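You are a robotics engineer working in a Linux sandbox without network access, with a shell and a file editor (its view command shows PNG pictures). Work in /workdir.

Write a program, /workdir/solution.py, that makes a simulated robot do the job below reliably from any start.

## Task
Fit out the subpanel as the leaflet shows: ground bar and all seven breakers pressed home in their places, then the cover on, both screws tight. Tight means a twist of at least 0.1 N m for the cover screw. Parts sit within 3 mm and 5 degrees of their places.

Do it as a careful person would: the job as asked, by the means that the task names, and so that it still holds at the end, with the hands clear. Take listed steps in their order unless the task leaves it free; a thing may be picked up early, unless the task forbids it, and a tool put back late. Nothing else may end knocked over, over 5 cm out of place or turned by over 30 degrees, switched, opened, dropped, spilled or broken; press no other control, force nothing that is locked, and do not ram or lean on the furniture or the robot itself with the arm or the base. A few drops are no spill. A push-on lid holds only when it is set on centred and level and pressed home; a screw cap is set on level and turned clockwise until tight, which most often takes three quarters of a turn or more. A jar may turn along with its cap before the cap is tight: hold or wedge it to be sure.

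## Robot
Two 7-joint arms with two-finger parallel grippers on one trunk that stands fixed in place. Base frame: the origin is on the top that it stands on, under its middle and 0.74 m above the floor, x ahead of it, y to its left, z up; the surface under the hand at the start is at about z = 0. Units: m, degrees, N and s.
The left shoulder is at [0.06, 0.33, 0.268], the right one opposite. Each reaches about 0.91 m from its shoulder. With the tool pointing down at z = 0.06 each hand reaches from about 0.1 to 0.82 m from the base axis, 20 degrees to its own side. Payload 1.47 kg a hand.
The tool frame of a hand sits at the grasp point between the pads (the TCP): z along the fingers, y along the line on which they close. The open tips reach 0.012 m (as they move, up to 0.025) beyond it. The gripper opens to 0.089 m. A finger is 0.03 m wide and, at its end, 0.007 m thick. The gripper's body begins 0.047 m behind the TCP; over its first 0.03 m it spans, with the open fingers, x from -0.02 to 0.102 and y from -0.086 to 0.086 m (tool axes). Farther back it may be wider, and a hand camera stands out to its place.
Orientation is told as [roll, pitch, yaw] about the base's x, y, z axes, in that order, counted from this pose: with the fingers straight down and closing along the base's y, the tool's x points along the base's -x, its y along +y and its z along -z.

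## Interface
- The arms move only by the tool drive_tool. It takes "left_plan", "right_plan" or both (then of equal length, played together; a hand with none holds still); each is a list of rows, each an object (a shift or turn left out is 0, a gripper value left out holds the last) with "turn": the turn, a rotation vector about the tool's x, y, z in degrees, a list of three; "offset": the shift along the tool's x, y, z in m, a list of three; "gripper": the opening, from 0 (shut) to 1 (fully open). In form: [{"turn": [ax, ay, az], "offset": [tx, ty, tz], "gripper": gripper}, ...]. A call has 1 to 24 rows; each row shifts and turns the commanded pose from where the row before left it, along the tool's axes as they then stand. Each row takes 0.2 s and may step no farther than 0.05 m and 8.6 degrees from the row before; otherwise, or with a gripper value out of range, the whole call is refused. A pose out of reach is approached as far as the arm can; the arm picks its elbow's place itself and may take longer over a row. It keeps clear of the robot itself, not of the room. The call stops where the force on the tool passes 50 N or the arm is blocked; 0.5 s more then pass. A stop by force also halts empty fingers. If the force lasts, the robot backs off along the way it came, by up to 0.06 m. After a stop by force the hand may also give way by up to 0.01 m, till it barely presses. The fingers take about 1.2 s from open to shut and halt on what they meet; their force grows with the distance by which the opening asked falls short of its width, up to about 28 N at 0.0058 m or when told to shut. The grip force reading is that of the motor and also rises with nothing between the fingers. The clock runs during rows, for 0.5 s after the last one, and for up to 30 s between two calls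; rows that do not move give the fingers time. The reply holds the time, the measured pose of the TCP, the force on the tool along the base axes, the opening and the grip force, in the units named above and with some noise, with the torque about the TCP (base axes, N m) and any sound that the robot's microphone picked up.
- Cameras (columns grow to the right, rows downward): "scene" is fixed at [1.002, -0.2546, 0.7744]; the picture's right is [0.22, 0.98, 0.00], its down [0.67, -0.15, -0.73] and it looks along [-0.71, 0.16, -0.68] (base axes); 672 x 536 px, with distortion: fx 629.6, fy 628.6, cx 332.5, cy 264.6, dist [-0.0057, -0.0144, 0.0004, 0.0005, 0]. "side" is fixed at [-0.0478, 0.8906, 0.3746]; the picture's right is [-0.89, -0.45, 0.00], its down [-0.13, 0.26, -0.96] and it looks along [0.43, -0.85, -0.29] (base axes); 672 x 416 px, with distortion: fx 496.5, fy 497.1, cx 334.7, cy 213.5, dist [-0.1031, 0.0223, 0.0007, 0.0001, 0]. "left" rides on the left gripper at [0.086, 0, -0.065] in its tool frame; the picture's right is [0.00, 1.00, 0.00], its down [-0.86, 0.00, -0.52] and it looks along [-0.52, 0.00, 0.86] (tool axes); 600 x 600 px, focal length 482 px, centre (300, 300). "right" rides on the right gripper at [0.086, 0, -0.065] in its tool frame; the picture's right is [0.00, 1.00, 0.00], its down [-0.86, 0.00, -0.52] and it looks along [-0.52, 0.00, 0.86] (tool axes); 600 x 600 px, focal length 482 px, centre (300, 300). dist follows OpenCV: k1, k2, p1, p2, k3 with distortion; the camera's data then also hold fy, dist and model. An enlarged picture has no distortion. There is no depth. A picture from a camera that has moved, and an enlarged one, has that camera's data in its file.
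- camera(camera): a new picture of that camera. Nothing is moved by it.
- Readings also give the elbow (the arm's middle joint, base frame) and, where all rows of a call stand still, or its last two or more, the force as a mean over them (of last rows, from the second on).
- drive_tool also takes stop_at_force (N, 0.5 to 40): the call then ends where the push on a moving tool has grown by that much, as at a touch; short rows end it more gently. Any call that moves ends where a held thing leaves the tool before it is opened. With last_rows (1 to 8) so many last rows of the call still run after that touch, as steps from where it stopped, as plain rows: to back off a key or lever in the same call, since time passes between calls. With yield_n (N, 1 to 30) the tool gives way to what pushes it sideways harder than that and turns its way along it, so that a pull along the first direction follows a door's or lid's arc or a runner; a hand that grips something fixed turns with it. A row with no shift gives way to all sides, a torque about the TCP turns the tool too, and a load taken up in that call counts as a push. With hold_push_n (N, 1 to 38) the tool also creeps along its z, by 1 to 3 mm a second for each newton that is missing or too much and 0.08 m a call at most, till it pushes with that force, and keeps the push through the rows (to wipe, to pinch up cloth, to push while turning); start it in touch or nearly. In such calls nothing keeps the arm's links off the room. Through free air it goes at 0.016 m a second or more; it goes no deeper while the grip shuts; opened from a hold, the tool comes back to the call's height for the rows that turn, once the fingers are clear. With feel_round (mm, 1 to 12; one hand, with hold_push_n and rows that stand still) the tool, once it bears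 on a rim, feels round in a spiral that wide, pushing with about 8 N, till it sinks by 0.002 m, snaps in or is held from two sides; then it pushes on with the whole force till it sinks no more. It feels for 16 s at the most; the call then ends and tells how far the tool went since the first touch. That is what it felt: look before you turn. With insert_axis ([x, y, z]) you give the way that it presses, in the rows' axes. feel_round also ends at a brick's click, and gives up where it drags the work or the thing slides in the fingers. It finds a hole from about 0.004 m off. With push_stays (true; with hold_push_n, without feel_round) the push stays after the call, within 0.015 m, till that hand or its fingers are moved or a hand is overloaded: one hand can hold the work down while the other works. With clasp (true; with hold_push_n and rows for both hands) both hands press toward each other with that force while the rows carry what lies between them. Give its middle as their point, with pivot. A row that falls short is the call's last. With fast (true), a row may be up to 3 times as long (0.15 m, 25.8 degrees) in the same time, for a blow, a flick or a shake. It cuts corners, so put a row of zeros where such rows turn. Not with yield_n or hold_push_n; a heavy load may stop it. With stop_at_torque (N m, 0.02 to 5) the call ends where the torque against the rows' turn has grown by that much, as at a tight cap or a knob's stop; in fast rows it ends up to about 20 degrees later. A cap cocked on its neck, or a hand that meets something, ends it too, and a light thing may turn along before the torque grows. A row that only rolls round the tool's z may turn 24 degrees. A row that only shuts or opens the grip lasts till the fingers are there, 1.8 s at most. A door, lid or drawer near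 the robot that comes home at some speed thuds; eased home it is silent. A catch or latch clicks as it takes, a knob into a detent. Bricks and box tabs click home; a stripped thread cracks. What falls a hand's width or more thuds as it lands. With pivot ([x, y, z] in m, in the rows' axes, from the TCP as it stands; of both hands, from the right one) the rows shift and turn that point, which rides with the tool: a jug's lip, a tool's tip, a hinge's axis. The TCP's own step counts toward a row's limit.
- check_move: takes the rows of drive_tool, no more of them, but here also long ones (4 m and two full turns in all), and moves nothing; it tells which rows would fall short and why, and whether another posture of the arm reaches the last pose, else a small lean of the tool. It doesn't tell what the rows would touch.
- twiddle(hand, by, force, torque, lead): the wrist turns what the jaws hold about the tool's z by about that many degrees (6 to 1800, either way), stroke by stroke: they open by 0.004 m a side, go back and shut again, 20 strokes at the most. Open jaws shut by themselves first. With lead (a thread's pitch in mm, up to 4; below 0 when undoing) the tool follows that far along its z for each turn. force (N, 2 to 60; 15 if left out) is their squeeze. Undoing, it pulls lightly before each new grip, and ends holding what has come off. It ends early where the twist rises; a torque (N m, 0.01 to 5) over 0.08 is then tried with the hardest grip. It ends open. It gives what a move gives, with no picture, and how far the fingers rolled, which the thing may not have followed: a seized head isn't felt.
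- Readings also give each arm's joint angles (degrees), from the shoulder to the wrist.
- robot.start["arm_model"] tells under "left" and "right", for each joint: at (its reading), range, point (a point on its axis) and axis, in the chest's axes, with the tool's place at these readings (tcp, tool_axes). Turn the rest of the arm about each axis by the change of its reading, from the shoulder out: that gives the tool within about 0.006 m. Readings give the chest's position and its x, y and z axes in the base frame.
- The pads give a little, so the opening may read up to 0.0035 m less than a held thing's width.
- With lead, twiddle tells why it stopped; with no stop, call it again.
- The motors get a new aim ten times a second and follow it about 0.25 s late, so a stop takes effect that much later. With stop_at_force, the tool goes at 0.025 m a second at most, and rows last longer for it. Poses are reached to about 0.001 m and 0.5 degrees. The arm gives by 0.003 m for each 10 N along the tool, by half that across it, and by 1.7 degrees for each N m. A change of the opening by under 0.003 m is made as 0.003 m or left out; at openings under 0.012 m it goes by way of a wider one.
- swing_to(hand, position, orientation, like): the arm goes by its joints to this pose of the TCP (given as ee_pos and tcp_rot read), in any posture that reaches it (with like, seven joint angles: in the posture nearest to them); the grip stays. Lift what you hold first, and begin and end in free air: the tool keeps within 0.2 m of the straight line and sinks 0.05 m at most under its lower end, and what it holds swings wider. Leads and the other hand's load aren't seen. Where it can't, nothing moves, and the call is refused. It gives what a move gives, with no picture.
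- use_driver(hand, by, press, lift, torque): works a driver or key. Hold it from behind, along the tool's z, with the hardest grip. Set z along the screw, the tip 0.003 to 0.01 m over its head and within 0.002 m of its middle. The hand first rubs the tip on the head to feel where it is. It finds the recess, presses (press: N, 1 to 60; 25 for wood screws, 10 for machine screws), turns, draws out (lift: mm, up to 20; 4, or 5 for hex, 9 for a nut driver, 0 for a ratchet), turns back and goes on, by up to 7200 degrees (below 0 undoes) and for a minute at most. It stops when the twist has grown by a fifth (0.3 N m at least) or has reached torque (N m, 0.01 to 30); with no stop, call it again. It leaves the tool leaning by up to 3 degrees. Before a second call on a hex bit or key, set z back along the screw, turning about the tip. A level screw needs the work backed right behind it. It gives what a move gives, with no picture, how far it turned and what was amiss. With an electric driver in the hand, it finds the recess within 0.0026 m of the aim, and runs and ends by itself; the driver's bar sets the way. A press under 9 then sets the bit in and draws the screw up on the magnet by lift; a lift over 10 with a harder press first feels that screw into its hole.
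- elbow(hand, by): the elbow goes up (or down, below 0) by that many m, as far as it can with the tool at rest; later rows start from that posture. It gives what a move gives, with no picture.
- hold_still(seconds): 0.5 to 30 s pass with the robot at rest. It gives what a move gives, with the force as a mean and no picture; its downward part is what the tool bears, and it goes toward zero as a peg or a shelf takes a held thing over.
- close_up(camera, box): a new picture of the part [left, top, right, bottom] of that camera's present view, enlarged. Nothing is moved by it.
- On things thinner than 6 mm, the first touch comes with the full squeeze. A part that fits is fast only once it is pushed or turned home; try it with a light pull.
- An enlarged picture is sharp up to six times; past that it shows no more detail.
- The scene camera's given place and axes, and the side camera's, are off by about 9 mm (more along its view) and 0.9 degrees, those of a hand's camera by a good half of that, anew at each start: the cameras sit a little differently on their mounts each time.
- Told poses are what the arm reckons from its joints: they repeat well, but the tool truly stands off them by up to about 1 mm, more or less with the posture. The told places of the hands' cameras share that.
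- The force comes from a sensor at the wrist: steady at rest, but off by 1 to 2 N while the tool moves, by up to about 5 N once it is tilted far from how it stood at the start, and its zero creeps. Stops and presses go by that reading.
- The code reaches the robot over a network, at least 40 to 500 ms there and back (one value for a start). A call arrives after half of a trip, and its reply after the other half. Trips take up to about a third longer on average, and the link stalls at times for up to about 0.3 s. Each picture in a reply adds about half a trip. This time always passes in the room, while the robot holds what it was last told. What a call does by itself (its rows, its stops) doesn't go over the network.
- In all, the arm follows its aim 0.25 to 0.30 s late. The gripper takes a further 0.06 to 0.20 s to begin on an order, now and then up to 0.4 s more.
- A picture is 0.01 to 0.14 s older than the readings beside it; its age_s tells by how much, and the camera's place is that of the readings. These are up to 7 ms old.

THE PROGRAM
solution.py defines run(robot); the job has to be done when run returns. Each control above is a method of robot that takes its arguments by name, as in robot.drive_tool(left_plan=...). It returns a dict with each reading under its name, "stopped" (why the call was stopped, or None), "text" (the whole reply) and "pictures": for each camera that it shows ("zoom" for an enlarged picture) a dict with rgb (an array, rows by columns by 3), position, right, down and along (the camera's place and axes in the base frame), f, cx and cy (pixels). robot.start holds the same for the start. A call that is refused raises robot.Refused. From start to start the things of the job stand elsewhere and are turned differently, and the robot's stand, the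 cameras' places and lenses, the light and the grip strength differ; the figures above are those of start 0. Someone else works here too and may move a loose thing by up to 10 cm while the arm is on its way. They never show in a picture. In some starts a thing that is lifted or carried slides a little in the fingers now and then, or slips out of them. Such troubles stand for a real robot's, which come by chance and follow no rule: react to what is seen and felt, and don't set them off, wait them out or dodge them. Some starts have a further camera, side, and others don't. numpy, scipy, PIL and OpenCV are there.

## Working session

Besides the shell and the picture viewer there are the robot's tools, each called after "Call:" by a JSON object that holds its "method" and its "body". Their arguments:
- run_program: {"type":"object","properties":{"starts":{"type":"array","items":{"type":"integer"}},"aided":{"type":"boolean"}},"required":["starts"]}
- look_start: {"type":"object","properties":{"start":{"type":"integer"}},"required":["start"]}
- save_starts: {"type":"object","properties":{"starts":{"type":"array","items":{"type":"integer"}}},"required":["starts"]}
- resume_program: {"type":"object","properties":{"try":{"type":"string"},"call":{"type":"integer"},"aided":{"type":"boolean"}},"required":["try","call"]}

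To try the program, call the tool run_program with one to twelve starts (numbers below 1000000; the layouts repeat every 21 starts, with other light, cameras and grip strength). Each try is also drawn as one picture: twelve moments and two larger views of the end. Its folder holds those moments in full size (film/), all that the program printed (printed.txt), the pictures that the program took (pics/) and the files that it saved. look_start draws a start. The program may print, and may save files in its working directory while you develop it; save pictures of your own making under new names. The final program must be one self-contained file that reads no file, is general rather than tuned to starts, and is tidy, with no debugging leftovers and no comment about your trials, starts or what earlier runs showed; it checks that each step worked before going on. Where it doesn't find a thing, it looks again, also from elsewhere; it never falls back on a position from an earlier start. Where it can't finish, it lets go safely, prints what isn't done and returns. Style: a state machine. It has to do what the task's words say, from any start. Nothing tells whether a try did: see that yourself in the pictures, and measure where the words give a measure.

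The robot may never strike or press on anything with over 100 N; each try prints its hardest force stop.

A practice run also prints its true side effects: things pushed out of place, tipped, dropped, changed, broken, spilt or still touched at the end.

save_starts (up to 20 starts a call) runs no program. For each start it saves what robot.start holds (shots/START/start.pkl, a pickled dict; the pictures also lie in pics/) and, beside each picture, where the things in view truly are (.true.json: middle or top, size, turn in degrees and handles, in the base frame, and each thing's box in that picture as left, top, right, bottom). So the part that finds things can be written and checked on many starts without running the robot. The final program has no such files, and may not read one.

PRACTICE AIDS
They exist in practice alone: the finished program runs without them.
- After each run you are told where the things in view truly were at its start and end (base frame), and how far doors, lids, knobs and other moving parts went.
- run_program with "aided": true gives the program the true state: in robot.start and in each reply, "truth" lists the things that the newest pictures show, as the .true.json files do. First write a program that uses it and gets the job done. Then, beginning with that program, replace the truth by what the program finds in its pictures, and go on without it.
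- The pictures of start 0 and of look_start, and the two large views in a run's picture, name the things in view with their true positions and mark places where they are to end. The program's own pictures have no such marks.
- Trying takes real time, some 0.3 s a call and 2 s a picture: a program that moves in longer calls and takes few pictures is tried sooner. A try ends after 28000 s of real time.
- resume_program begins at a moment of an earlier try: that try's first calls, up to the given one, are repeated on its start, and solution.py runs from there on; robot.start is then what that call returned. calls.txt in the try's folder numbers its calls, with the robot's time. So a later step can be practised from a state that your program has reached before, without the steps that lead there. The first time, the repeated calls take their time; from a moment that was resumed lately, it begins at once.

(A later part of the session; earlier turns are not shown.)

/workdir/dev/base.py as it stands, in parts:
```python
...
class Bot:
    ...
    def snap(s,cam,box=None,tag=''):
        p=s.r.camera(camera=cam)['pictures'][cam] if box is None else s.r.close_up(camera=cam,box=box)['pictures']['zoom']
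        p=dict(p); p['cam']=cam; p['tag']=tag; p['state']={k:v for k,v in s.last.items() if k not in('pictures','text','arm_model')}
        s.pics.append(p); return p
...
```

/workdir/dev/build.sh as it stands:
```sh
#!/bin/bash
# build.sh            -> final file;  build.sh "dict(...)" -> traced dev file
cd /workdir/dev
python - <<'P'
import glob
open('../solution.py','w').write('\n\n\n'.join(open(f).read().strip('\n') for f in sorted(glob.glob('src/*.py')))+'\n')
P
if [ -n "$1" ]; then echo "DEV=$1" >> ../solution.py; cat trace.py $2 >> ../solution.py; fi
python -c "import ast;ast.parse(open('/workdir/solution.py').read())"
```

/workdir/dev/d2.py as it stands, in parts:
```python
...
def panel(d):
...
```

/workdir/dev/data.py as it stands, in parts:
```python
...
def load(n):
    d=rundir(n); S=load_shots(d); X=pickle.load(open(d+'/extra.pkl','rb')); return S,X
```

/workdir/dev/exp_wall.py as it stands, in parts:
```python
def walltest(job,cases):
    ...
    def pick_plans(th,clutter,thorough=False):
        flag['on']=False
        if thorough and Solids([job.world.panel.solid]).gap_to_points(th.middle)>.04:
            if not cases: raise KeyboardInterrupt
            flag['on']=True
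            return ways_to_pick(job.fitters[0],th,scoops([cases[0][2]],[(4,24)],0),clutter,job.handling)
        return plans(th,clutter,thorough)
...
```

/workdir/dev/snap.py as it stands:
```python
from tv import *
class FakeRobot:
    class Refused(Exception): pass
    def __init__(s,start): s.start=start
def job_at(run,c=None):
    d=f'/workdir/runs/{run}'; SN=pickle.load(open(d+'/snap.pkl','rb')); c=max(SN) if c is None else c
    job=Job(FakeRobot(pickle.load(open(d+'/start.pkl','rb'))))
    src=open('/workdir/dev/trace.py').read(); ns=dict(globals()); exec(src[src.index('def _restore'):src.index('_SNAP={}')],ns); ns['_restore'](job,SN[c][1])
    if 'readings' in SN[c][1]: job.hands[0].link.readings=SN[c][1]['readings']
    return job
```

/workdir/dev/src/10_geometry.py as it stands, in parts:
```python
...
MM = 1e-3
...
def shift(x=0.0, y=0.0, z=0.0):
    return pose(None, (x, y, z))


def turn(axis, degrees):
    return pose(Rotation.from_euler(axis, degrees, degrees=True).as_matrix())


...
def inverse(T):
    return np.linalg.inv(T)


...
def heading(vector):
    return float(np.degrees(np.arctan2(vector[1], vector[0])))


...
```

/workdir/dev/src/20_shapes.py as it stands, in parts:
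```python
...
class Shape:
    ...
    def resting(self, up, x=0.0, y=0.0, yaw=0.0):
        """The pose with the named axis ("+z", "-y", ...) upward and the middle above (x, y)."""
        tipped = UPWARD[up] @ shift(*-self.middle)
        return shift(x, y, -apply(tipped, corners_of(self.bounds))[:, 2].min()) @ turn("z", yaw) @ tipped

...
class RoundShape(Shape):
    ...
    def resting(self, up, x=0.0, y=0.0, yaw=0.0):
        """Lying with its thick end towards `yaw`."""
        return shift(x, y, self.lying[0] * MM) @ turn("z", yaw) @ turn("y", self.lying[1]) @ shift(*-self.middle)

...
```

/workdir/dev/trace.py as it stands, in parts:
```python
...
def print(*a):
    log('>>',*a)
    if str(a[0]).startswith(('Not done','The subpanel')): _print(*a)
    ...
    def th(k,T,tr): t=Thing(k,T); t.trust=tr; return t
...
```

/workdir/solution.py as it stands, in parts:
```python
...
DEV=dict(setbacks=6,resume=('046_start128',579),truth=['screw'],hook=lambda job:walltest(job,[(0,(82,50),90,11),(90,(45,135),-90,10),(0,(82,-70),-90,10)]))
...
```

```bash
cd /workdir/dev; cat > a10.py <<'E'
from snap import *
for run in ('046_start128','047_start126','047_start131'):
  SN=pickle.load(open(f'/workdir/runs/{run}/snap.pkl','rb')); c=min(k for k in SN if SN[k][0]=='pick' and SN[k][1]['target'][0]=='screw')
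  job=job_at(run,c); th=job.target; job.missed=[]; W=job.world; print(run,W.panel.T[:2,3])
  for n,px,py in [(0,82,y) for y in (-110,-60,0,50,110)]+[(180,-82,y) for y in (-110,0,110)]+[(90,45,135),(-90,-45,-135)]:
    F=W.panel.T@shift(px*MM,py*MM)@turn('z',n); F[2,3]=0; print((n,px,py),end=' ')
    for yaw,d in ((90,6),(97,12),(135,13)):
      th.T=F@th.shape.resting('+z',d*MM,0,yaw); P=sorted(job.pick_plans(th,[],True),key=lambda p:p.cost)
      print(f'c{P[0].cost:.0f} cam{heading((inverse(F)@th.T@P[0].grasp.G)[:3,0]):.0f}' if P else 'NONE',end=' | ')
    print()
E
time python a10.py
```

```text
046_start128 [0.35 0.34]
(0, 82, -110) c13 cam0 | c12 cam0 | c12 cam0 | 
(0, 82, -60) c13 cam0 | c12 cam0 | c12 cam0 | 
(0, 82, 0) c13 cam0 | c12 cam0 | c12 cam0 | 
(0, 82, 50) c13 cam0 | c12 cam0 | c12 cam0 | 
(0, 82, 110) c13 cam0 | c12 cam0 | c12 cam0 | 
(180, -82, -110) c17 cam0 | c15 cam0 | c15 cam0 | 
(180, -82, 0) c17 cam-180 | c15 cam-180 | c15 cam-180 | 
(180, -82, 110) c16 cam0 | NONE | c17 cam-0 | 
(90, 45, 135) c13 cam0 | c12 cam0 | c12 cam0 | 
(-90, -45, -135) c14 cam0 | c12 cam0 | c12 cam0 | 
047_start126 [ 0.35 -0.06]
(0, 82, -110) c14 cam-180 | c12 cam-180 | c12 cam-180 | 
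(0, 82, -60) c14 cam-180 | c12 cam-180 | c12 cam-180 | 
(0, 82, 0) c14 cam-180 | c12 cam-180 | c12 cam-180 | 
(0, 82, 50) c14 cam-180 | c12 cam-180 | c12 cam-180 | 
(0, 82, 110) c14 cam-180 | c12 cam-180 | c12 cam-180 | 
(180, -82, -110) c13 cam0 | c12 cam0 | c12 cam0 | 
(180, -82, 0) c13 cam0 | c12 cam0 | c12 cam0 | 
(180, -82, 110) c13 cam-180 | NONE | c14 cam180 | 
(90, 45, 135) c13 cam-180 | c12 cam-180 | c12 cam-180 | 
(-90, -45, -135) c13 cam0 | c12 cam0 | c12 cam0 | 
047_start131 [0.34 0.44]
(0, 82, -110) c14 cam0 | c12 cam0 | c12 cam0 | 
(0, 82, -60) c14 cam0 | c12 cam0 | c12 cam0 | 
(0, 82, 0) c14 cam0 | c12 cam0 | c12 cam0 | 
(0, 82, 50) c14 cam0 | c12 cam0 | c12 cam0 | 
(0, 82, 110) c14 cam0 | c12 cam0 | c12 cam-180 | 
(180, -82, -110) c17 cam-180 | c15 cam-180 | c15 cam-180 | 
(180, -82, 0) c16 cam-180 | c14 cam0 | c14 cam0 | 
(180, -82, 110) c14 cam0 | NONE | c14 cam-0 | 
(90, 45, 135) c13 cam0 | c12 cam0 | c12 cam0 | 
(-90, -45, -135) NONE | NONE | NONE | 
real	1m38.435s
user	1m38.072s
sys	0m0.535s
```

```bash
cd /workdir/dev; python - <<'E'
import pickle,numpy as np
SN=pickle.load(open('/workdir/runs/047_start131/snap.pkl','rb')); c=min(k for k in SN if SN[k][0]=='pick' and SN[k][1]['target'][0]=='screw')
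print([(k,(T[:3,3]*1000).round().tolist(),round(float(tr),1)) for k,T,tr,_ in SN[c][1]['loose']])
E
sed -i 's/scoops(\[cases\[0\]\[2\]\],\[(4,24)\],0)/scoops([cases[0][2]],[(4,24)],0)[1:]/' exp_wall.py
./build.sh "dict(setbacks=6,resume=('046_start128',579),truth=['screw'],hook=lambda job:walltest(job,[(0,(82,50),90,11),(0,(82,-70),-90,9.5)]))" exp_wall.py
```

```text
[('block', [208.0, 568.0, 0.0], 0.0), ('screw', [295.0, 275.0, 2.0], 0.0), ('screw', [349.0, 832.0, 2.0], 0.0)]
```

Call:
{"method": "resume_program", "body": {"try": "046_start128", "call": 579, "aided": true}}

```text
start 128: the program ran to its end; ended at 1431 s after 76 calls; force stops 0; side effects: pb screw0 is still touched; picture: runs/053_start128/film.png
truly, at the start (base frame, m): steel cover middle [0.366, 0.033, 0.011], turned -176.0 degrees; red double breaker middle [0.46, 0.496, 0.027], turned -4.0 degrees; yellow breaker middle [0.32, 0.617, 0.013], turned -105.0 degrees; yellow breaker middle [0.47, 0.61, 0.013], turned 109.0 degrees; blue breaker middle [0.341, 0.736, 0.013], turned -164.0 degrees; green breaker middle [0.601, 0.626, 0.013], turned -147.0 degrees; yellow breaker middle [0.181, 0.699, 0.013], turned 102.0 degrees; blue breaker middle [0.025, 0.502, 0.013], turned 139.0 degrees; ground bar middle [0.459, 0.736, 0.006], turned -64.0 degrees; cover screw middle [0.526, 0.674, 0.004], turned 19.0 degrees; cover screw middle [0.138, 0.437, 0.004], turned 122.0 degrees; red handwheel middle [0.38, -0.137, 0.01], turned -90.0 degrees; blue handwheel middle [0.45, -0.137, 0.01], turned -90.0 degrees; blue handwheel middle [0.31, -0.137, 0.01], turned -90.0 degrees; screw block middle [0.208, 0.468, 0.007], turned -90.0 degrees; red handwheel middle [0.24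, -0.137, 0.01], turned -90.0 degrees
truly, at the end (base frame, m): steel cover middle [0.345, 0.34, 0.069], turned -90.0 degrees; red double breaker middle [0.345, 0.424, 0.047], turned -90.0 degrees; yellow breaker middle [0.345, 0.382, 0.047], turned -90.0 degrees; yellow breaker middle [0.345, 0.354, 0.047], turned -90.0 degrees; blue breaker middle [0.345, 0.326, 0.047], turned -90.0 degrees; green breaker middle [0.345, 0.298, 0.047], turned -90.0 degrees; yellow breaker middle [0.345, 0.27, 0.047], turned -90.0 degrees; blue breaker middle [0.345, 0.242, 0.047], turned -90.0 degrees; cover screw middle [0.442, 0.26, 0.08], turned -134.0 degrees; cover screw middle [0.138, 0.437, 0.004], turned 122.0 degrees; subpanel leaflet middle [0.624, 0.34, 0.133], turned -90.0 degrees; subpanel screwdriver middle [0.217, 0.289, 0.015], turned -94.0 degrees; screw block middle [0.208, 0.468, 0.007], turned -90.0 degrees; water manifold middle [0.331, -0.54, 0.039], turned -90.0 degrees; manifold leaflet middle [0.614, -0.54, 0.133], turned -90.0 degrees; blue handwheel middle [0.45, -0.137, 0.01], turned -90.0 degrees
CRASH
```

```bash
cd /workdir; grep "^>>\|plan pick\|close_on\|TRUTH\|^set_down\|stopped\|Error\|polish.*NONE" runs/053_start128/log.txt | sed "s/, (' screw', \[0.138.*//; s/the force on the tool changed.*got/force/; s/ G \[.*q\[/ q[/; s/ G \[.*F\[/ F[/" | uniq | cut -c1-130 | head -50; grep -B3 "not where" runs/052_start128/log.txt | cut -c1-150
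```

```text
   TRUTH [(' screw', [0.526, 0.674, 0.004], 19.0, 81)
   plan pick up the screw left cost 9.6 w24+14 q[ -70.   31.   38.  108.  -28.   46. -149.]
   close_on left screw 24.0/24.0 at [520.7 665.6  27.5] lean 4 F[-0.5 -0.6  0.1]
>> case 0 90 11
>> gap [3.3] [0.2]
   TRUTH [(' screw', [0.439, 0.39, 0.004], 151.0, 81)
   plan pick up the screw left cost 12.2 w24+14 q[ -8.   3.  -0. 139.  -1.  42.  -8.]
   close_on left screw 24.3/24.1 at [450.  391.2  26.9] lean 4 F[ 0.1 -1.5  0.3]
set_down call 619 t 1342 cpu 13
   TRUTH [(' screw', [0.409, 0.6, 0.084], -179.0, 81)
   [625] drive_tool left {'stop_at_force': 2.0} ["stopped in row 6 (left hand): force"] F [0.2, -1.4, 0.0] z 0.0269 o 0.024
   TRUTH [(' screw', [0.409, 0.6, 0.004], -178.0, 81)
   plan pick up the screw left cost 10.3 w24+14 q[ 35.  11. -72. 140.  18.  34. 160.]
   close_on left screw 4.8/24.0 at [403.7 593.4  32.8] lean 4 F[ 2.6 -2.1  2.3]
>> case 0 -90 9.5
>> gap [2.5] [0.3]
   [654] drive_tool left {'stop_at_force': 4.0} ["stopped in row 20 (left hand): force"] F [-0.5, -1.3, -0.2] z 0.0318 o 0.0039
>> Setback: something is in the way of the left hand.
IndexError: pop from empty list
   polish screw pics[680, 682, 684] NONE [1.06, 0.26, 0.14] at [427.3 639.1  28.9] tilt 20
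   polish screw pics[680, 682, 684] NONE [-0.08, 0.22, 0.32] at [425.7 635.4  39.3] tilt 18
   polish screw pics[680, 682, 684] NONE [-0.27, 0.66, 0.14] at [378.  547.1  24.9] tilt 58
>> Setback: the screw is not where it was seen.
```

```bash
cd /workdir; dev/build.sh; python dev/lint.py | grep -v "unused local"; grep -c "DEV\|pickle" solution.py; cp -r dev/src dev/src_bak_run054; cp solution.py dev/final_054.py
```

```text
[]
3017 lines; longest 120
0
```

Call:
{"method": "run_program", "body": {"starts": [154,155,156,157,158,159,160]}}

```text
start 154: the program ran to its end; ended at 1770 s after 985 calls; force stops 0; side effects: none; picture: runs/054_start154/film.png
truly, at the start (base frame, m): steel cover middle [0.331, -0.347, 0.011], turned 5.0 degrees; red double breaker middle [0.102, 0.122, 0.027], turned 176.0 degrees; yellow breaker middle [0.438, 0.111, 0.013], turned -1.0 degrees; yellow breaker middle [0.608, 0.298, 0.013], turned -11.0 degrees; blue breaker middle [0.164, 0.242, 0.013], turned -24.0 degrees; green breaker middle [0.099, -0.072, 0.013], turned 9.0 degrees; yellow breaker middle [0.245, 0.349, 0.013], turned 16.0 degrees; blue breaker middle [0.32, 0.186, 0.013], turned -177.0 degrees; ground bar middle [0.376, 0.345, 0.006], turned -143.0 degrees; cover screw middle [0.522, 0.2, 0.004], turned -93.0 degrees; cover screw middle [0.12, 0.016, 0.004], turned -168.0 degrees; subpanel leaflet middle [0.62, -0.067, 0.133], turned -90.0 degrees; charger plug middle [0.935, 0.037, 0.209], turned 0.0 degrees; screw block middle [0.208, 0.068, 0.007], turned -90.0 degrees; subpanel screwdriver middle [0.218, -0.115, 0.015], turned -94.0 degrees; rubber mallet middle [0.81, -0.52, 0.169], turned 90.0 degrees
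truly, at the end (base frame, m): steel cover middle [0.345, -0.06, 0.069], turned -90.0 degrees; red double breaker middle [0.345, 0.024, 0.047], turned -90.0 degrees; yellow breaker middle [0.345, -0.018, 0.047], turned -90.0 degrees; yellow breaker middle [0.345, -0.046, 0.047], turned -90.0 degrees; blue breaker middle [0.345, -0.158, 0.047], turned -90.0 degrees; green breaker middle [0.345, -0.102, 0.047], turned -90.0 degrees; yellow breaker middle [0.345, -0.13, 0.047], turned -90.0 degrees; blue breaker middle [0.345, -0.074, 0.047], turned -90.0 degrees; ground bar middle [0.283, -0.06, 0.038], turned 90.0 degrees; cover screw middle [0.276, 0.065, 0.052], turned -92.0 degrees; cover screw middle [0.414, -0.184, 0.052], turned 173.0 degrees; blue handwheel middle [0.31, -0.537, 0.01], turned -90.0 degrees; red handwheel middle [0.24, -0.537, 0.01], turned -90.0 degrees; red handwheel middle [0.38, -0.537, 0.01], turned -90.0 degrees; bonnet nut middle [0.31, -0.607, 0.008], turned -90.0 degrees; bonnet nut middle [0.24, -0.607, 0.008], turned -90.0 degrees
Done: ground bar on its holder.
Done: red breaker in slots 1 and 2.
Done: yellow breaker in slot 3.
Done: yellow breaker in slot 4.
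Done: blue breaker in slot 5.
Done: green breaker in slot 6.
Setback: the yellow breaker does not lie as it did.
Done: yellow breaker in slot 7.
Done: blue breaker in slot 8.
Done: cover on the box.
Done: near screw in its hole.
Done: far screw in its hole.
Done: near screw tight.
Done: far screw tight.
Done: screwdriver back in its place.
The subpanel is fitted out.

start 155: the program ran to its end; ended at 2081 s after 1191 calls; force stops 0; side effects: none; picture: runs/054_start155/film.png
truly, at the start (base frame, m): steel cover middle [0.324, 0.008, 0.011], turned -180.0 degrees; red double breaker middle [0.376, 0.705, 0.027], turned -103.0 degrees; yellow breaker middle [0.282, 0.569, 0.013], turned 175.0 degrees; yellow breaker middle [0.491, 0.715, 0.013], turned -174.0 degrees; blue breaker middle [0.261, 0.76, 0.013], turned -130.0 degrees; green breaker middle [0.068, 0.498, 0.013], turned 55.0 degrees; yellow breaker middle [0.442, 0.591, 0.013], turned -1.0 degrees; blue breaker middle [0.235, 0.664, 0.013], turned 3.0 degrees; ground bar middle [0.452, 0.434, 0.006], turned 79.0 degrees; cover screw middle [0.13, 0.625, 0.004], turned -97.0 degrees; cover screw middle [0.398, 0.524, 0.004], turned 123.0 degrees; blue handwheel middle [0.45, -0.137, 0.01], turned -90.0 degrees; red handwheel middle [0.38, -0.137, 0.01], turned -90.0 degrees; subpanel leaflet middle [0.585, 0.267, 0.133], turned -89.0 degrees; blue handwheel middle [0.31, -0.137, 0.01], turned -90.0 degrees; rubber mallet middle [0.81, -0.12, 0.169], turned 90.0 degrees
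truly, at the end (base frame, m): steel cover middle [0.344, 0.34, 0.069], turned -90.0 degrees; red double breaker middle [0.345, 0.424, 0.047], turned -90.0 degrees; yellow breaker middle [0.345, 0.354, 0.047], turned -90.0 degrees; yellow breaker middle [0.345, 0.27, 0.047], turned -90.0 degrees; blue breaker middle [0.345, 0.242, 0.047], turned -90.0 degrees; green breaker middle [0.345, 0.298, 0.047], turned -90.0 degrees; yellow breaker middle [0.345, 0.382, 0.047], turned -90.0 degrees; blue breaker middle [0.345, 0.326, 0.047], turned -90.0 degrees; ground bar middle [0.283, 0.34, 0.038], turned 90.0 degrees; cover screw middle [0.276, 0.465, 0.052], turned -172.0 degrees; cover screw middle [0.413, 0.216, 0.052], turned 151.0 degrees; water manifold middle [0.331, -0.54, 0.039], turned -90.0 degrees; screw block middle [0.208, 0.468, 0.007], turned -90.0 degrees; manifold leaflet middle [0.614, -0.54, 0.133], turned -90.0 degrees; valve cartridge middle [0.315, -0.282, 0.028], turned -90.0 degrees; valve cartridge middle [0.255, -0.282, 0.028], turned -90.0 degrees
Done: ground bar on its holder.
Done: red breaker in slots 1 and 2.
Done: yellow breaker in slot 3.
Done: yellow breaker in slot 4.
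Done: blue breaker in slot 5.
Done: green breaker in slot 6.
Setback: the left hand has missed the yellow breaker and closed to 67 mm.
Setback: the left hand was stopped: stopped in row 3 (left hand): the held thing left the tool; the commanded pose is now the measured one.
Setback: the right arm was stopped on its way: stopped (right hand): the held thing left the tool; the commanded pose is now the measured one.
Setback: the right arm was stopped on its way: stopped (right hand): the held thing left the tool; the commanded pose is now the measured one.
Done: yellow breaker in slot 7.
Done: blue breaker in slot 8.
Done: cover on the box.
Done: near screw in its hole.
Done: far screw in its hole.
Done: near screw tight.
Setback: the screw does not go down.
Setback: the screw is tight, but it does not seem to be down.
Done: far screw tight.
Done: screwdriver back in its place.
The subpanel is fitted out.

start 156: the program ran to its end; ended at 2111 s after 1105 calls; force stops 0; side effects: none; picture: runs/054_start156/film.png
truly, at the start (base frame, m): steel cover middle [0.213, 0.016, 0.011], turned -170.0 degrees; red double breaker middle [0.415, 0.694, 0.027], turned 58.0 degrees; yellow breaker middle [0.142, 0.579, 0.013], turned 127.0 degrees; yellow breaker middle [0.473, 0.54, 0.013], turned 91.0 degrees; blue breaker middle [0.117, 0.446, 0.013], turned -48.0 degrees; green breaker middle [0.291, 0.674, 0.013], turned -80.0 degrees; yellow breaker middle [0.146, 0.694, 0.013], turned 170.0 degrees; blue breaker middle [0.347, 0.533, 0.013], turned -1.0 degrees; ground bar middle [0.218, 0.772, 0.006], turned 171.0 degrees; cover screw middle [0.138, 0.207, 0.004], turned 135.0 degrees; cover screw middle [0.455, 0.446, 0.004], turned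 1.0 degrees; red handwheel middle [0.38, -0.137, 0.01], turned -90.0 degrees; blue handwheel middle [0.45, -0.137, 0.01], turned -90.0 degrees; blue handwheel middle [0.31, -0.137, 0.01], turned -90.0 degrees; subpanel leaflet middle [0.603, 0.257, 0.133], turned -89.0 degrees; red handwheel middle [0.24, -0.137, 0.01], turned -90.0 degrees
truly, at the end (base frame, m): steel cover middle [0.345, 0.34, 0.069], turned -90.0 degrees; red double breaker middle [0.345, 0.424, 0.047], turned -90.0 degrees; yellow breaker middle [0.345, 0.27, 0.047], turned -90.0 degrees; yellow breaker middle [0.345, 0.382, 0.047], turned -90.0 degrees; blue breaker middle [0.345, 0.242, 0.047], turned -89.0 degrees; green breaker middle [0.345, 0.298, 0.047], turned -90.0 degrees; yellow breaker middle [0.345, 0.354, 0.047], turned -90.0 degrees; blue breaker middle [0.345, 0.326, 0.047], turned -90.0 degrees; ground bar middle [0.283, 0.34, 0.038], turned 90.0 degrees; cover screw middle [0.276, 0.465, 0.052], turned -12.0 degrees; cover screw middle [0.413, 0.216, 0.052], turned 73.0 degrees; water manifold middle [0.331, -0.54, 0.039], turned -90.0 degrees; screw block middle [0.208, 0.468, 0.007], turned -90.0 degrees; manifold leaflet middle [0.614, -0.54, 0.133], turned -90.0 degrees; valve cartridge middle [0.315, -0.282, 0.028], turned -90.0 degrees; valve cartridge middle [0.255, -0.282, 0.028], turned -90.0 degrees
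Done: ground bar on its holder.
Done: red breaker in slots 1 and 2.
Done: yellow breaker in slot 3.
Done: yellow breaker in slot 4.
Done: blue breaker in slot 5.
Done: green breaker in slot 6.
Done: yellow breaker in slot 7.
Done: blue breaker in slot 8.
Done: cover on the box.
Done: near screw in its hole.
Setback: the left hand has missed the screw and closed to 0 mm.
Done: far screw in its hole.
Setback: something is in the way of the left hand.
Setback: the left arm finds no free way.
Done: near screw tight.
Done: far screw tight.
Setback: the pictures don't show the screwdriver back in its place.
Done: screwdriver back in its place.
The subpanel is fitted out.

start 157: the program ran to its end; ended at 2190 s after 1152 calls; force stops 0; side effects: none; picture: runs/054_start157/film.png
truly, at the start (base frame, m): steel cover middle [0.38, -0.3, 0.011], turned -172.0 degrees; red double breaker middle [0.588, 0.343, 0.027], turned 63.0 degrees; yellow breaker middle [0.13, 0.036, 0.013], turned -89.0 degrees; yellow breaker middle [0.213, 0.372, 0.013], turned -147.0 degrees; blue breaker middle [0.446, 0.347, 0.013], turned -97.0 degrees; green breaker middle [0.092, 0.193, 0.013], turned 71.0 degrees; yellow breaker middle [0.221, 0.26, 0.013], turned 22.0 degrees; blue breaker middle [0.357, 0.464, 0.013], turned 1.0 degrees; ground bar middle [0.315, 0.326, 0.006], turned 79.0 degrees; cover screw middle [0.136, 0.108, 0.004], turned -101.0 degrees; cover screw middle [0.368, 0.362, 0.004], turned 119.0 degrees; subpanel leaflet middle [0.615, 0.049, 0.133], turned -91.0 degrees; subpanel screwdriver middle [0.22, -0.046, 0.015], turned -88.0 degrees; screw block middle [0.208, 0.168, 0.007], turned -90.0 degrees
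truly, at the end (base frame, m): steel cover middle [0.344, 0.04, 0.069], turned -90.0 degrees; red double breaker middle [0.345, 0.124, 0.047], turned -90.0 degrees; yellow breaker middle [0.345, 0.082, 0.047], turned -90.0 degrees; yellow breaker middle [0.345, 0.054, 0.047], turned -90.0 degrees; blue breaker middle [0.345, 0.026, 0.047], turned -90.0 degrees; green breaker middle [0.345, -0.002, 0.047], turned -90.0 degrees; yellow breaker middle [0.345, -0.03, 0.047], turned -90.0 degrees; blue breaker middle [0.345, -0.058, 0.047], turned -90.0 degrees; ground bar middle [0.283, 0.04, 0.038], turned 90.0 degrees; cover screw middle [0.276, 0.164, 0.052], turned 49.0 degrees; cover screw middle [0.413, -0.084, 0.052], turned 85.0 degrees; valve cartridge middle [0.315, -0.582, 0.028], turned -90.0 degrees; valve cartridge middle [0.255, -0.582, 0.028], turned -90.0 degrees; valve cartridge middle [0.375, -0.582, 0.028], turned -90.0 degrees; bonnet nut middle [0.31, -0.507, 0.008], turned -90.0 degrees; cartridge block middle [0.345, -0.582, 0.007], turned -90.0 degrees
Done: ground bar on its holder.
Done: red breaker in slots 1 and 2.
Setback: the right hand was stopped: stopped in row 3 (right hand): the held thing left the tool; the commanded pose is now the measured one.
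Done: yellow breaker in slot 3.
Setback: the yellow breaker does not lie as it did.
Done: yellow breaker in slot 4.
Done: blue breaker in slot 5.
Done: green breaker in slot 6.
Setback: the right arm was stopped on its way: stopped (right hand): the held thing left the tool; the commanded pose is now the measured one.
Done: yellow breaker in slot 7.
Done: blue breaker in slot 8.
Done: cover on the box.
Done: near screw in its hole.
Setback: the screw is not where it was seen.
Setback: the left hand has missed the screw and closed to 0 mm.
Setback: the screw is not where it was seen.
Setback: the screw is not where it was seen.
Done: far screw in its hole.
Setback: the screw does not go down.
Done: near screw tight.
Setback: the screw is tight, but it does not seem to be down.
Done: far screw tight.
Done: screwdriver back in its place.
The subpanel is fitted out.

start 158: the program ran to its end; ended at 2319 s after 1076 calls; force stops 0; side effects: none; picture: runs/054_start158/film.png
truly, at the start (base frame, m): steel cover middle [0.283, -0.366, 0.011], turned 176.0 degrees; red double breaker middle [0.448, 0.312, 0.027], turned -65.0 degrees; yellow breaker middle [0.032, 0.148, 0.013], turned -82.0 degrees; yellow breaker middle [0.204, 0.269, 0.013], turned -89.0 degrees; blue breaker middle [0.128, -0.065, 0.013], turned 145.0 degrees; green breaker middle [0.235, 0.376, 0.013], turned 137.0 degrees; yellow breaker middle [0.644, 0.282, 0.013], turned 96.0 degrees; blue breaker middle [0.367, 0.154, 0.013], turned 50.0 degrees; ground bar middle [0.532, 0.199, 0.006], turned 9.0 degrees; cover screw middle [0.477, 0.04, 0.004], turned -94.0 degrees; cover screw middle [0.128, 0.165, 0.004], turned 0.0 degrees; subpanel leaflet middle [0.62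, -0.06, 0.133], turned -89.0 degrees; subpanel screwdriver middle [0.223, -0.119, 0.015], turned -89.0 degrees; screw block middle [0.208, 0.068, 0.007], turned -90.0 degrees
truly, at the end (base frame, m): steel cover middle [0.345, -0.061, 0.069], turned -90.0 degrees; red double breaker middle [0.345, 0.024, 0.047], turned -90.0 degrees; yellow breaker middle [0.345, -0.13, 0.047], turned -90.0 degrees; yellow breaker middle [0.345, -0.046, 0.047], turned -90.0 degrees; blue breaker middle [0.345, -0.158, 0.047], turned -90.0 degrees; green breaker middle [0.345, -0.102, 0.047], turned -89.0 degrees; yellow breaker middle [0.345, -0.018, 0.047], turned -90.0 degrees; blue breaker middle [0.345, -0.074, 0.047], turned -90.0 degrees; ground bar middle [0.283, -0.06, 0.038], turned 90.0 degrees; cover screw middle [0.276, 0.065, 0.052], turned -102.0 degrees; cover screw middle [0.414, -0.184, 0.052], turned 132.0 degrees; blue handwheel middle [0.31, -0.537, 0.01], turned -90.0 degrees; red handwheel middle [0.24, -0.537, 0.01], turned -90.0 degrees; red handwheel middle [0.38, -0.537, 0.01], turned -90.0 degrees; bonnet nut middle [0.31, -0.607, 0.008], turned -90.0 degrees; bonnet nut middle [0.24, -0.607, 0.008], turned -90.0 degrees
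Done: ground bar on its holder.
Done: red breaker in slots 1 and 2.
Done: yellow breaker in slot 3.
Done: yellow breaker in slot 4.
Done: blue breaker in slot 5.
Done: green breaker in slot 6.
Setback: the yellow breaker has left the left hand.
Done: yellow breaker in slot 7.
Setback: the left arm was stopped on its way: stopped in row 22 (left hand): the held thing left the tool; the commanded pose is now the measured one.
Done: blue breaker in slot 8.
Done: cover on the box.
Done: near screw in its hole.
Setback: the screw is not where it was seen.
Done: far screw in its hole.
Setback: the screw does not go down.
Done: near screw tight.
Done: far screw tight.
Done: screwdriver back in its place.
The subpanel is fitted out.

start 159: the program ran to its end; ended at 1603 s after 936 calls; force stops 0; side effects: none; picture: runs/054_start159/film.png
truly, at the start (base frame, m): steel cover middle [0.268, -0.355, 0.011], turned 178.0 degrees; red double breaker middle [0.464, 0.146, 0.027], turned 125.0 degrees; yellow breaker middle [0.34, 0.335, 0.013], turned 165.0 degrees; yellow breaker middle [0.612, 0.241, 0.013], turned 56.0 degrees; blue breaker middle [0.305, 0.196, 0.013], turned -178.0 degrees; green breaker middle [0.091, 0.153, 0.013], turned 172.0 degrees; yellow breaker middle [0.199, 0.288, 0.013], turned -177.0 degrees; blue breaker middle [0.549, 0.365, 0.013], turned -15.0 degrees; ground bar middle [0.462, 0.29, 0.008], turned -95.0 degrees; cover screw middle [0.487, 0.044, 0.004], turned -177.0 degrees; cover screw middle [0.349, 0.133, 0.004], turned 113.0 degrees; subpanel leaflet middle [0.624, -0.06, 0.133], turned -90.0 degrees; screw block middle [0.208, 0.068, 0.007], turned -90.0 degrees; subpanel screwdriver middle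 [0.164, -0.135, 0.015], turned -107.0 degrees
truly, at the end (base frame, m): steel cover middle [0.346, -0.059, 0.069], turned -90.0 degrees; red double breaker middle [0.345, 0.024, 0.047], turned -90.0 degrees; yellow breaker middle [0.345, -0.046, 0.047], turned -90.0 degrees; yellow breaker middle [0.345, -0.018, 0.047], turned -90.0 degrees; blue breaker middle [0.345, -0.158, 0.047], turned -90.0 degrees; green breaker middle [0.345, -0.102, 0.047], turned -90.0 degrees; yellow breaker middle [0.345, -0.13, 0.047], turned -90.0 degrees; blue breaker middle [0.345, -0.074, 0.047], turned -90.0 degrees; ground bar middle [0.283, -0.06, 0.038], turned -90.0 degrees; cover screw middle [0.276, 0.065, 0.052], turned -56.0 degrees; cover screw middle [0.414, -0.184, 0.052], turned -81.0 degrees; blue handwheel middle [0.31, -0.537, 0.01], turned -90.0 degrees; red handwheel middle [0.24, -0.537, 0.01], turned -90.0 degrees; red handwheel middle [0.38, -0.537, 0.01], turned -90.0 degrees; bonnet nut middle [0.31, -0.607, 0.008], turned -90.0 degrees; bonnet nut middle [0.24, -0.607, 0.008], turned -90.0 degrees
Done: ground bar on its holder.
Done: red breaker in slots 1 and 2.
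Done: yellow breaker in slot 3.
Done: yellow breaker in slot 4.
Done: blue breaker in slot 5.
Done: green breaker in slot 6.
Done: yellow breaker in slot 7.
Done: blue breaker in slot 8.
Done: cover on the box.
Done: near screw in its hole.
Done: far screw in its hole.
Done: near screw tight.
Setback: the screw does not go down.
Done: far screw tight.
Done: screwdriver back in its place.
The subpanel is fitted out.

start 160: the program ran to its end; ended at 2062 s after 1052 calls; force stops 0; side effects: none; picture: runs/054_start160/film.png
truly, at the start (base frame, m): steel cover middle [0.275, -0.244, 0.011], turned 179.0 degrees; red double breaker middle [0.603, 0.334, 0.027], turned 0.0 degrees; yellow breaker middle [0.105, 0.183, 0.013], turned 37.0 degrees; yellow breaker middle [0.204, 0.386, 0.013], turned 129.0 degrees; blue breaker middle [0.448, 0.262, 0.013], turned 50.0 degrees; green breaker middle [0.463, 0.022, 0.013], turned -80.0 degrees; yellow breaker middle [0.335, 0.298, 0.013], turned 87.0 degrees; blue breaker middle [0.248, 0.26, 0.013], turned -51.0 degrees; ground bar middle [0.336, 0.413, 0.006], turned 173.0 degrees; cover screw middle [0.241, 0.068, 0.004], turned 144.0 degrees; subpanel leaflet middle [0.624, 0.04, 0.133], turned -90.0 degrees; subpanel screwdriver middle [0.195, -0.036, 0.015], turned -90.0 degrees; screw block middle [0.208, 0.168, 0.007], turned -90.0 degrees
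truly, at the end (base frame, m): steel cover middle [0.345, 0.04, 0.069], turned -90.0 degrees; red double breaker middle [0.345, 0.124, 0.047], turned -90.0 degrees; yellow breaker middle [0.345, 0.054, 0.047], turned -90.0 degrees; yellow breaker middle [0.345, -0.03, 0.047], turned -90.0 degrees; blue breaker middle [0.345, 0.026, 0.047], turned -90.0 degrees; green breaker middle [0.345, -0.002, 0.047], turned -90.0 degrees; yellow breaker middle [0.345, 0.082, 0.047], turned -90.0 degrees; blue breaker middle [0.345, -0.058, 0.047], turned -90.0 degrees; ground bar middle [0.283, 0.04, 0.038], turned 90.0 degrees; cover screw middle [0.413, -0.084, 0.052], turned -73.0 degrees; cover screw middle [0.277, 0.164, 0.052], turned 108.0 degrees; valve cartridge middle [0.315, -0.582, 0.028], turned -90.0 degrees; valve cartridge middle [0.255, -0.582, 0.028], turned -90.0 degrees; valve cartridge middle [0.375, -0.582, 0.028], turned -90.0 degrees; bonnet nut middle [0.31, -0.507, 0.008], turned -90.0 degrees; cartridge block middle [0.345, -0.582, 0.007], turned -90.0 degrees
Done: ground bar on its holder.
Done: red breaker in slots 1 and 2.
Done: yellow breaker in slot 3.
Done: yellow breaker in slot 4.
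Done: blue breaker in slot 5.
Done: green breaker in slot 6.
Done: yellow breaker in slot 7.
Done: blue breaker in slot 8.
Done: cover on the box.
Done: near screw in its hole.
Done: far screw in its hole.
Done: near screw tight.
Setback: the screw does not go down.
Setback: the screw is tight, but it does not seem to be down.
Done: far screw tight.
Done: screwdriver back in its place.
The subpanel is fitted out.
```

```bash
cd /workdir; cmp solution.py dev/final_054.py && echo same; ls runs | tail -8; pgrep -fa "mem.txt" | head -2
```

```text
same
053_start128
054_start154
054_start155
054_start156
054_start157
054_start158
054_start159
054_start160
```

View /workdir/runs/054_start156/film.png

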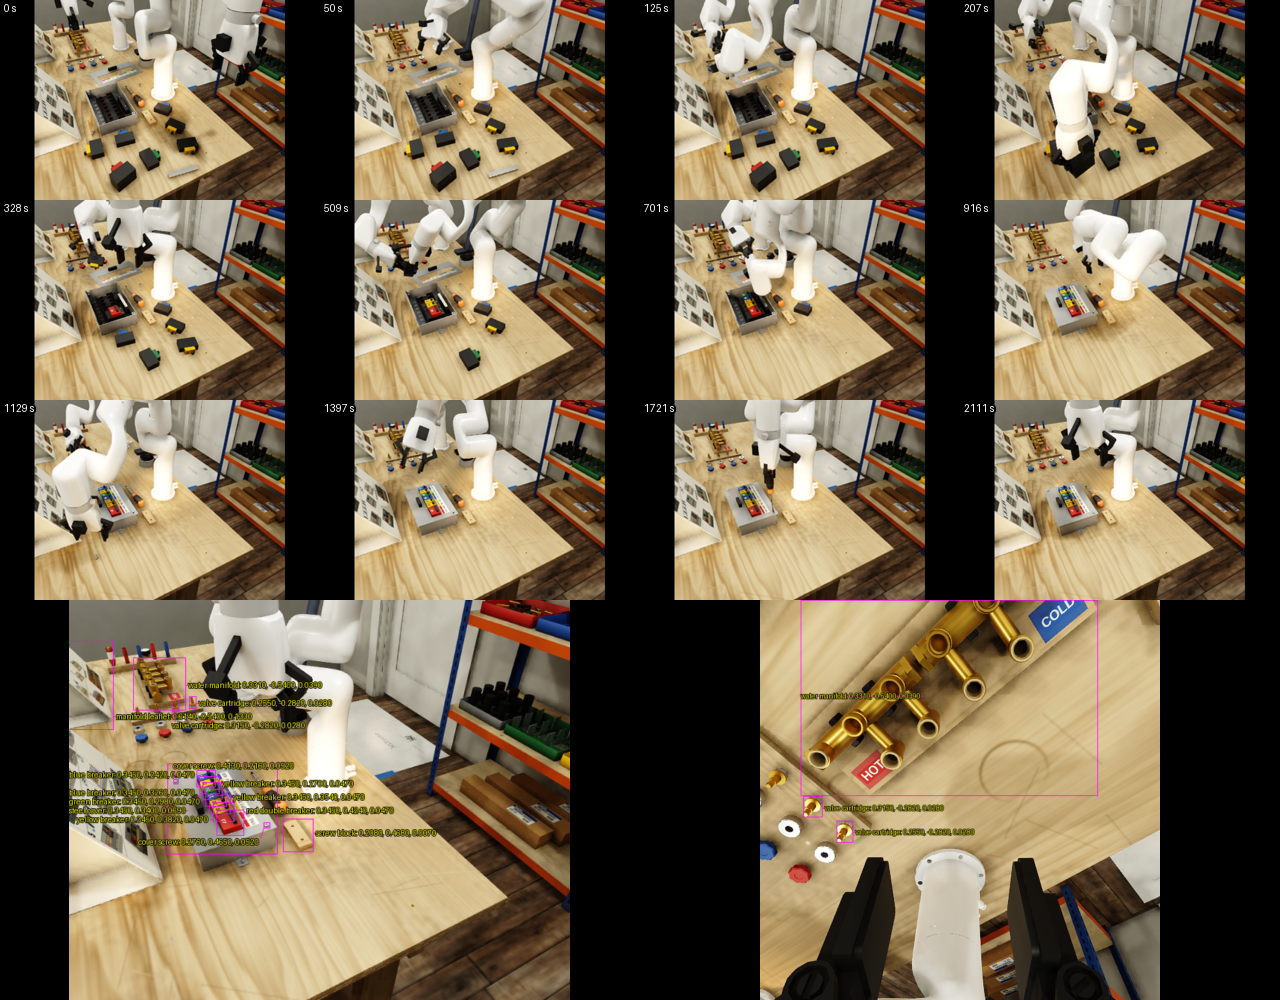

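```bash
cd /workdir; cmp solution.py dev/final_054.py && echo same; ls runs | tail -20
```

```text
same
047_start145
048_start0
049_start147
049_start148
049_start149
049_start150
049_start151
049_start152
049_start153
050_start128
051_start128
052_start128
053_start128
054_start154
054_start155
054_start156
054_start157
054_start158
054_start159
054_start160
```

Call:
{"method": "run_program", "body": {"starts": [161,162,163]}}

```text
start 161: the program ran to its end; ended at 1775 s after 997 calls; force stops 0; side effects: none; picture: runs/055_start161/film.png
truly, at the start (base frame, m): steel cover middle [0.436, -0.387, 0.011], turned 0.0 degrees; red double breaker middle [0.469, 0.221, 0.027], turned 12.0 degrees; yellow breaker middle [0.1, -0.106, 0.013], turned -41.0 degrees; yellow breaker middle [0.033, 0.16, 0.013], turned -160.0 degrees; blue breaker middle [0.108, 0.052, 0.013], turned 128.0 degrees; green breaker middle [0.377, 0.319, 0.013], turned -77.0 degrees; yellow breaker middle [0.578, 0.242, 0.013], turned -87.0 degrees; blue breaker middle [0.342, 0.167, 0.013], turned 11.0 degrees; ground bar middle [0.205, 0.322, 0.006], turned -29.0 degrees; cover screw middle [0.279, 0.282, 0.004], turned -164.0 degrees; cover screw middle [0.233, 0.216, 0.004], turned -173.0 degrees; subpanel leaflet middle [0.592, -0.051, 0.133], turned -96.0 degrees; subpanel screwdriver middle [0.215, -0.147, 0.015], turned -84.0 degrees; screw block middle [0.208, 0.068, 0.007], turned -90.0 degrees
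truly, at the end (base frame, m): steel cover middle [0.346, -0.06, 0.069], turned -90.0 degrees; red double breaker middle [0.345, 0.024, 0.047], turned -90.0 degrees; yellow breaker middle [0.345, -0.046, 0.047], turned -90.0 degrees; yellow breaker middle [0.345, -0.018, 0.047], turned -90.0 degrees; blue breaker middle [0.345, -0.158, 0.047], turned -90.0 degrees; green breaker middle [0.345, -0.102, 0.047], turned -90.0 degrees; yellow breaker middle [0.345, -0.13, 0.047], turned -90.0 degrees; blue breaker middle [0.345, -0.074, 0.047], turned -90.0 degrees; ground bar middle [0.283, -0.06, 0.038], turned 90.0 degrees; cover screw middle [0.414, -0.184, 0.052], turned 146.0 degrees; cover screw middle [0.276, 0.065, 0.052], turned -168.0 degrees; blue handwheel middle [0.31, -0.537, 0.01], turned -90.0 degrees; red handwheel middle [0.24, -0.537, 0.01], turned -90.0 degrees; red handwheel middle [0.38, -0.537, 0.01], turned -90.0 degrees; bonnet nut middle [0.31, -0.607, 0.008], turned -90.0 degrees; bonnet nut middle [0.24, -0.607, 0.008], turned -90.0 degrees
Done: ground bar on its holder.
Done: red breaker in slots 1 and 2.
Done: yellow breaker in slot 3.
Setback: the left arm finds no free way.
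Done: yellow breaker in slot 4.
Done: blue breaker in slot 5.
Done: green breaker in slot 6.
Setback: the left hand has missed the yellow breaker and closed to 53 mm.
Done: yellow breaker in slot 7.
Done: blue breaker in slot 8.
Done: cover on the box.
Done: near screw in its hole.
Done: far screw in its hole.
Done: near screw tight.
Done: far screw tight.
Done: screwdriver back in its place.
The subpanel is fitted out.

start 162: the program ran to its end; ended at 2259 s after 1034 calls; force stops 0; side effects: none; picture: runs/055_start162/film.png
truly, at the start (base frame, m): steel cover middle [0.272, 0.132, 0.011], turned -10.0 degrees; red double breaker middle [0.644, 0.8, 0.027], turned 168.0 degrees; yellow breaker middle [0.384, 0.843, 0.013], turned 8.0 degrees; yellow breaker middle [0.214, 0.668, 0.013], turned 151.0 degrees; blue breaker middle [0.129, 0.808, 0.013], turned 98.0 degrees; green breaker middle [0.326, 0.665, 0.013], turned 105.0 degrees; yellow breaker middle [0.243, 0.804, 0.013], turned 77.0 degrees; blue breaker middle [0.113, 0.459, 0.013], turned 104.0 degrees; ground bar middle [0.432, 0.692, 0.006], turned -84.0 degrees; cover screw middle [0.322, 0.782, 0.004], turned 41.0 degrees; blue handwheel middle [0.45, -0.037, 0.01], turned -90.0 degrees; red handwheel middle [0.38, -0.037, 0.01], turned -90.0 degrees; bonnet nut middle [0.45, -0.107, 0.008], turned -90.0 degrees; blue handwheel middle [0.31, -0.037, 0.01], turned -90.0 degrees; bonnet nut middle [0.38, -0.107, 0.008], turned -90.0 degrees; valve cartridge middle [0.435, -0.182, 0.028], turned -90.0 degrees
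truly, at the end (base frame, m): steel cover middle [0.345, 0.44, 0.069], turned -90.0 degrees; red double breaker middle [0.345, 0.524, 0.047], turned -90.0 degrees; yellow breaker middle [0.345, 0.37, 0.047], turned -90.0 degrees; yellow breaker middle [0.345, 0.454, 0.047], turned -90.0 degrees; blue breaker middle [0.345, 0.426, 0.047], turned -90.0 degrees; green breaker middle [0.345, 0.398, 0.047], turned -90.0 degrees; yellow breaker middle [0.345, 0.482, 0.047], turned -90.0 degrees; blue breaker middle [0.345, 0.342, 0.047], turned -90.0 degrees; ground bar middle [0.283, 0.44, 0.038], turned -90.0 degrees; cover screw middle [0.276, 0.565, 0.052], turned 66.0 degrees; cover screw middle [0.413, 0.316, 0.052], turned 161.0 degrees; water manifold middle [0.331, -0.44, 0.039], turned -90.0 degrees; screw block middle [0.208, 0.568, 0.007], turned -90.0 degrees; subpanel screwdriver middle [0.222, 0.367, 0.015], turned -89.0 degrees; subpanel leaflet middle [0.592, 0.462, 0.133], turned -88.0 degrees; manifold leaflet middle [0.614, -0.44, 0.133], turned -90.0 degrees
Done: ground bar on its holder.
Done: red breaker in slots 1 and 2.
Done: yellow breaker in slot 3.
Done: yellow breaker in slot 4.
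Done: blue breaker in slot 5.
Done: green breaker in slot 6.
Done: yellow breaker in slot 7.
Done: blue breaker in slot 8.
Done: cover on the box.
Done: near screw in its hole.
Done: far screw in its hole.
Done: near screw tight.
Setback: the screw is tight, but it does not seem to be down.
Done: far screw tight.
Done: screwdriver back in its place.
The subpanel is fitted out.

start 163: the program ran to its end; ended at 2222 s after 1177 calls; force stops 0; side effects: none; picture: runs/055_start163/film.png
truly, at the start (base frame, m): steel cover middle [0.368, -0.087, 0.011], turned 4.0 degrees; red double breaker middle [0.053, 0.439, 0.027], turned 71.0 degrees; yellow breaker middle [0.159, 0.53, 0.013], turned -19.0 degrees; yellow breaker middle [0.397, 0.512, 0.013], turned -156.0 degrees; blue breaker middle [0.283, 0.637, 0.013], turned -17.0 degrees; green breaker middle [0.295, 0.516, 0.013], turned -166.0 degrees; yellow breaker middle [0.07, 0.651, 0.013], turned -78.0 degrees; blue breaker middle [0.223, 0.41, 0.013], turned -29.0 degrees; ground bar middle [0.526, 0.622, 0.006], turned 149.0 degrees; cover screw middle [0.409, 0.329, 0.004], turned 175.0 degrees; cover screw middle [0.145, 0.238, 0.004], turned 159.0 degrees; subpanel leaflet middle [0.574, 0.24, 0.133], turned -90.0 degrees; rubber mallet middle [0.76, -0.22, 0.169], turned 90.0 degrees; blue handwheel middle [0.4, -0.237, 0.01], turned -90.0 degrees; red handwheel middle [0.33, -0.237, 0.01], turned -90.0 degrees
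truly, at the end (base frame, m): steel cover middle [0.296, 0.24, 0.069], turned -90.0 degrees; red double breaker middle [0.295, 0.324, 0.047], turned -90.0 degrees; yellow breaker middle [0.295, 0.17, 0.047], turned -90.0 degrees; yellow breaker middle [0.295, 0.254, 0.047], turned -90.0 degrees; blue breaker middle [0.295, 0.226, 0.047], turned -90.0 degrees; green breaker middle [0.295, 0.198, 0.047], turned -90.0 degrees; yellow breaker middle [0.295, 0.282, 0.047], turned -90.0 degrees; blue breaker middle [0.295, 0.142, 0.047], turned -90.0 degrees; ground bar middle [0.233, 0.24, 0.038], turned 90.0 degrees; cover screw middle [0.227, 0.364, 0.052], turned -176.0 degrees; cover screw middle [0.363, 0.116, 0.052], turned -17.0 degrees; water manifold middle [0.281, -0.64, 0.039], turned -90.0 degrees; valve cartridge middle [0.325, -0.382, 0.028], turned -90.0 degrees; valve cartridge middle [0.265, -0.382, 0.028], turned -90.0 degrees; valve cartridge middle [0.385, -0.382, 0.028], turned -90.0 degrees; manifold leaflet middle [0.564, -0.64, 0.133], turned -90.0 degrees
Done: ground bar on its holder.
Done: red breaker in slots 1 and 2.
Done: yellow breaker in slot 3.
Done: yellow breaker in slot 4.
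Setback: the left hand was stopped: stopped in row 3 (left hand): the held thing left the tool; the commanded pose is now the measured one.
Done: blue breaker in slot 5.
Done: green breaker in slot 6.
Done: yellow breaker in slot 7.
Done: blue breaker in slot 8.
Done: cover on the box.
Setback: the right arm was stopped on its way: stopped in row 5 (right hand): the held thing left the tool; the commanded pose is now the measured one.
Setback: the left arm was stopped on its way: stopped in row 9 (left hand): the held thing left the tool; the commanded pose is now the measured one.
Done: near screw in its hole.
Done: far screw in its hole.
Done: near screw tight.
Setback: the screw does not go down.
Done: far screw tight.
Done: screwdriver back in its place.
The subpanel is fitted out.
```

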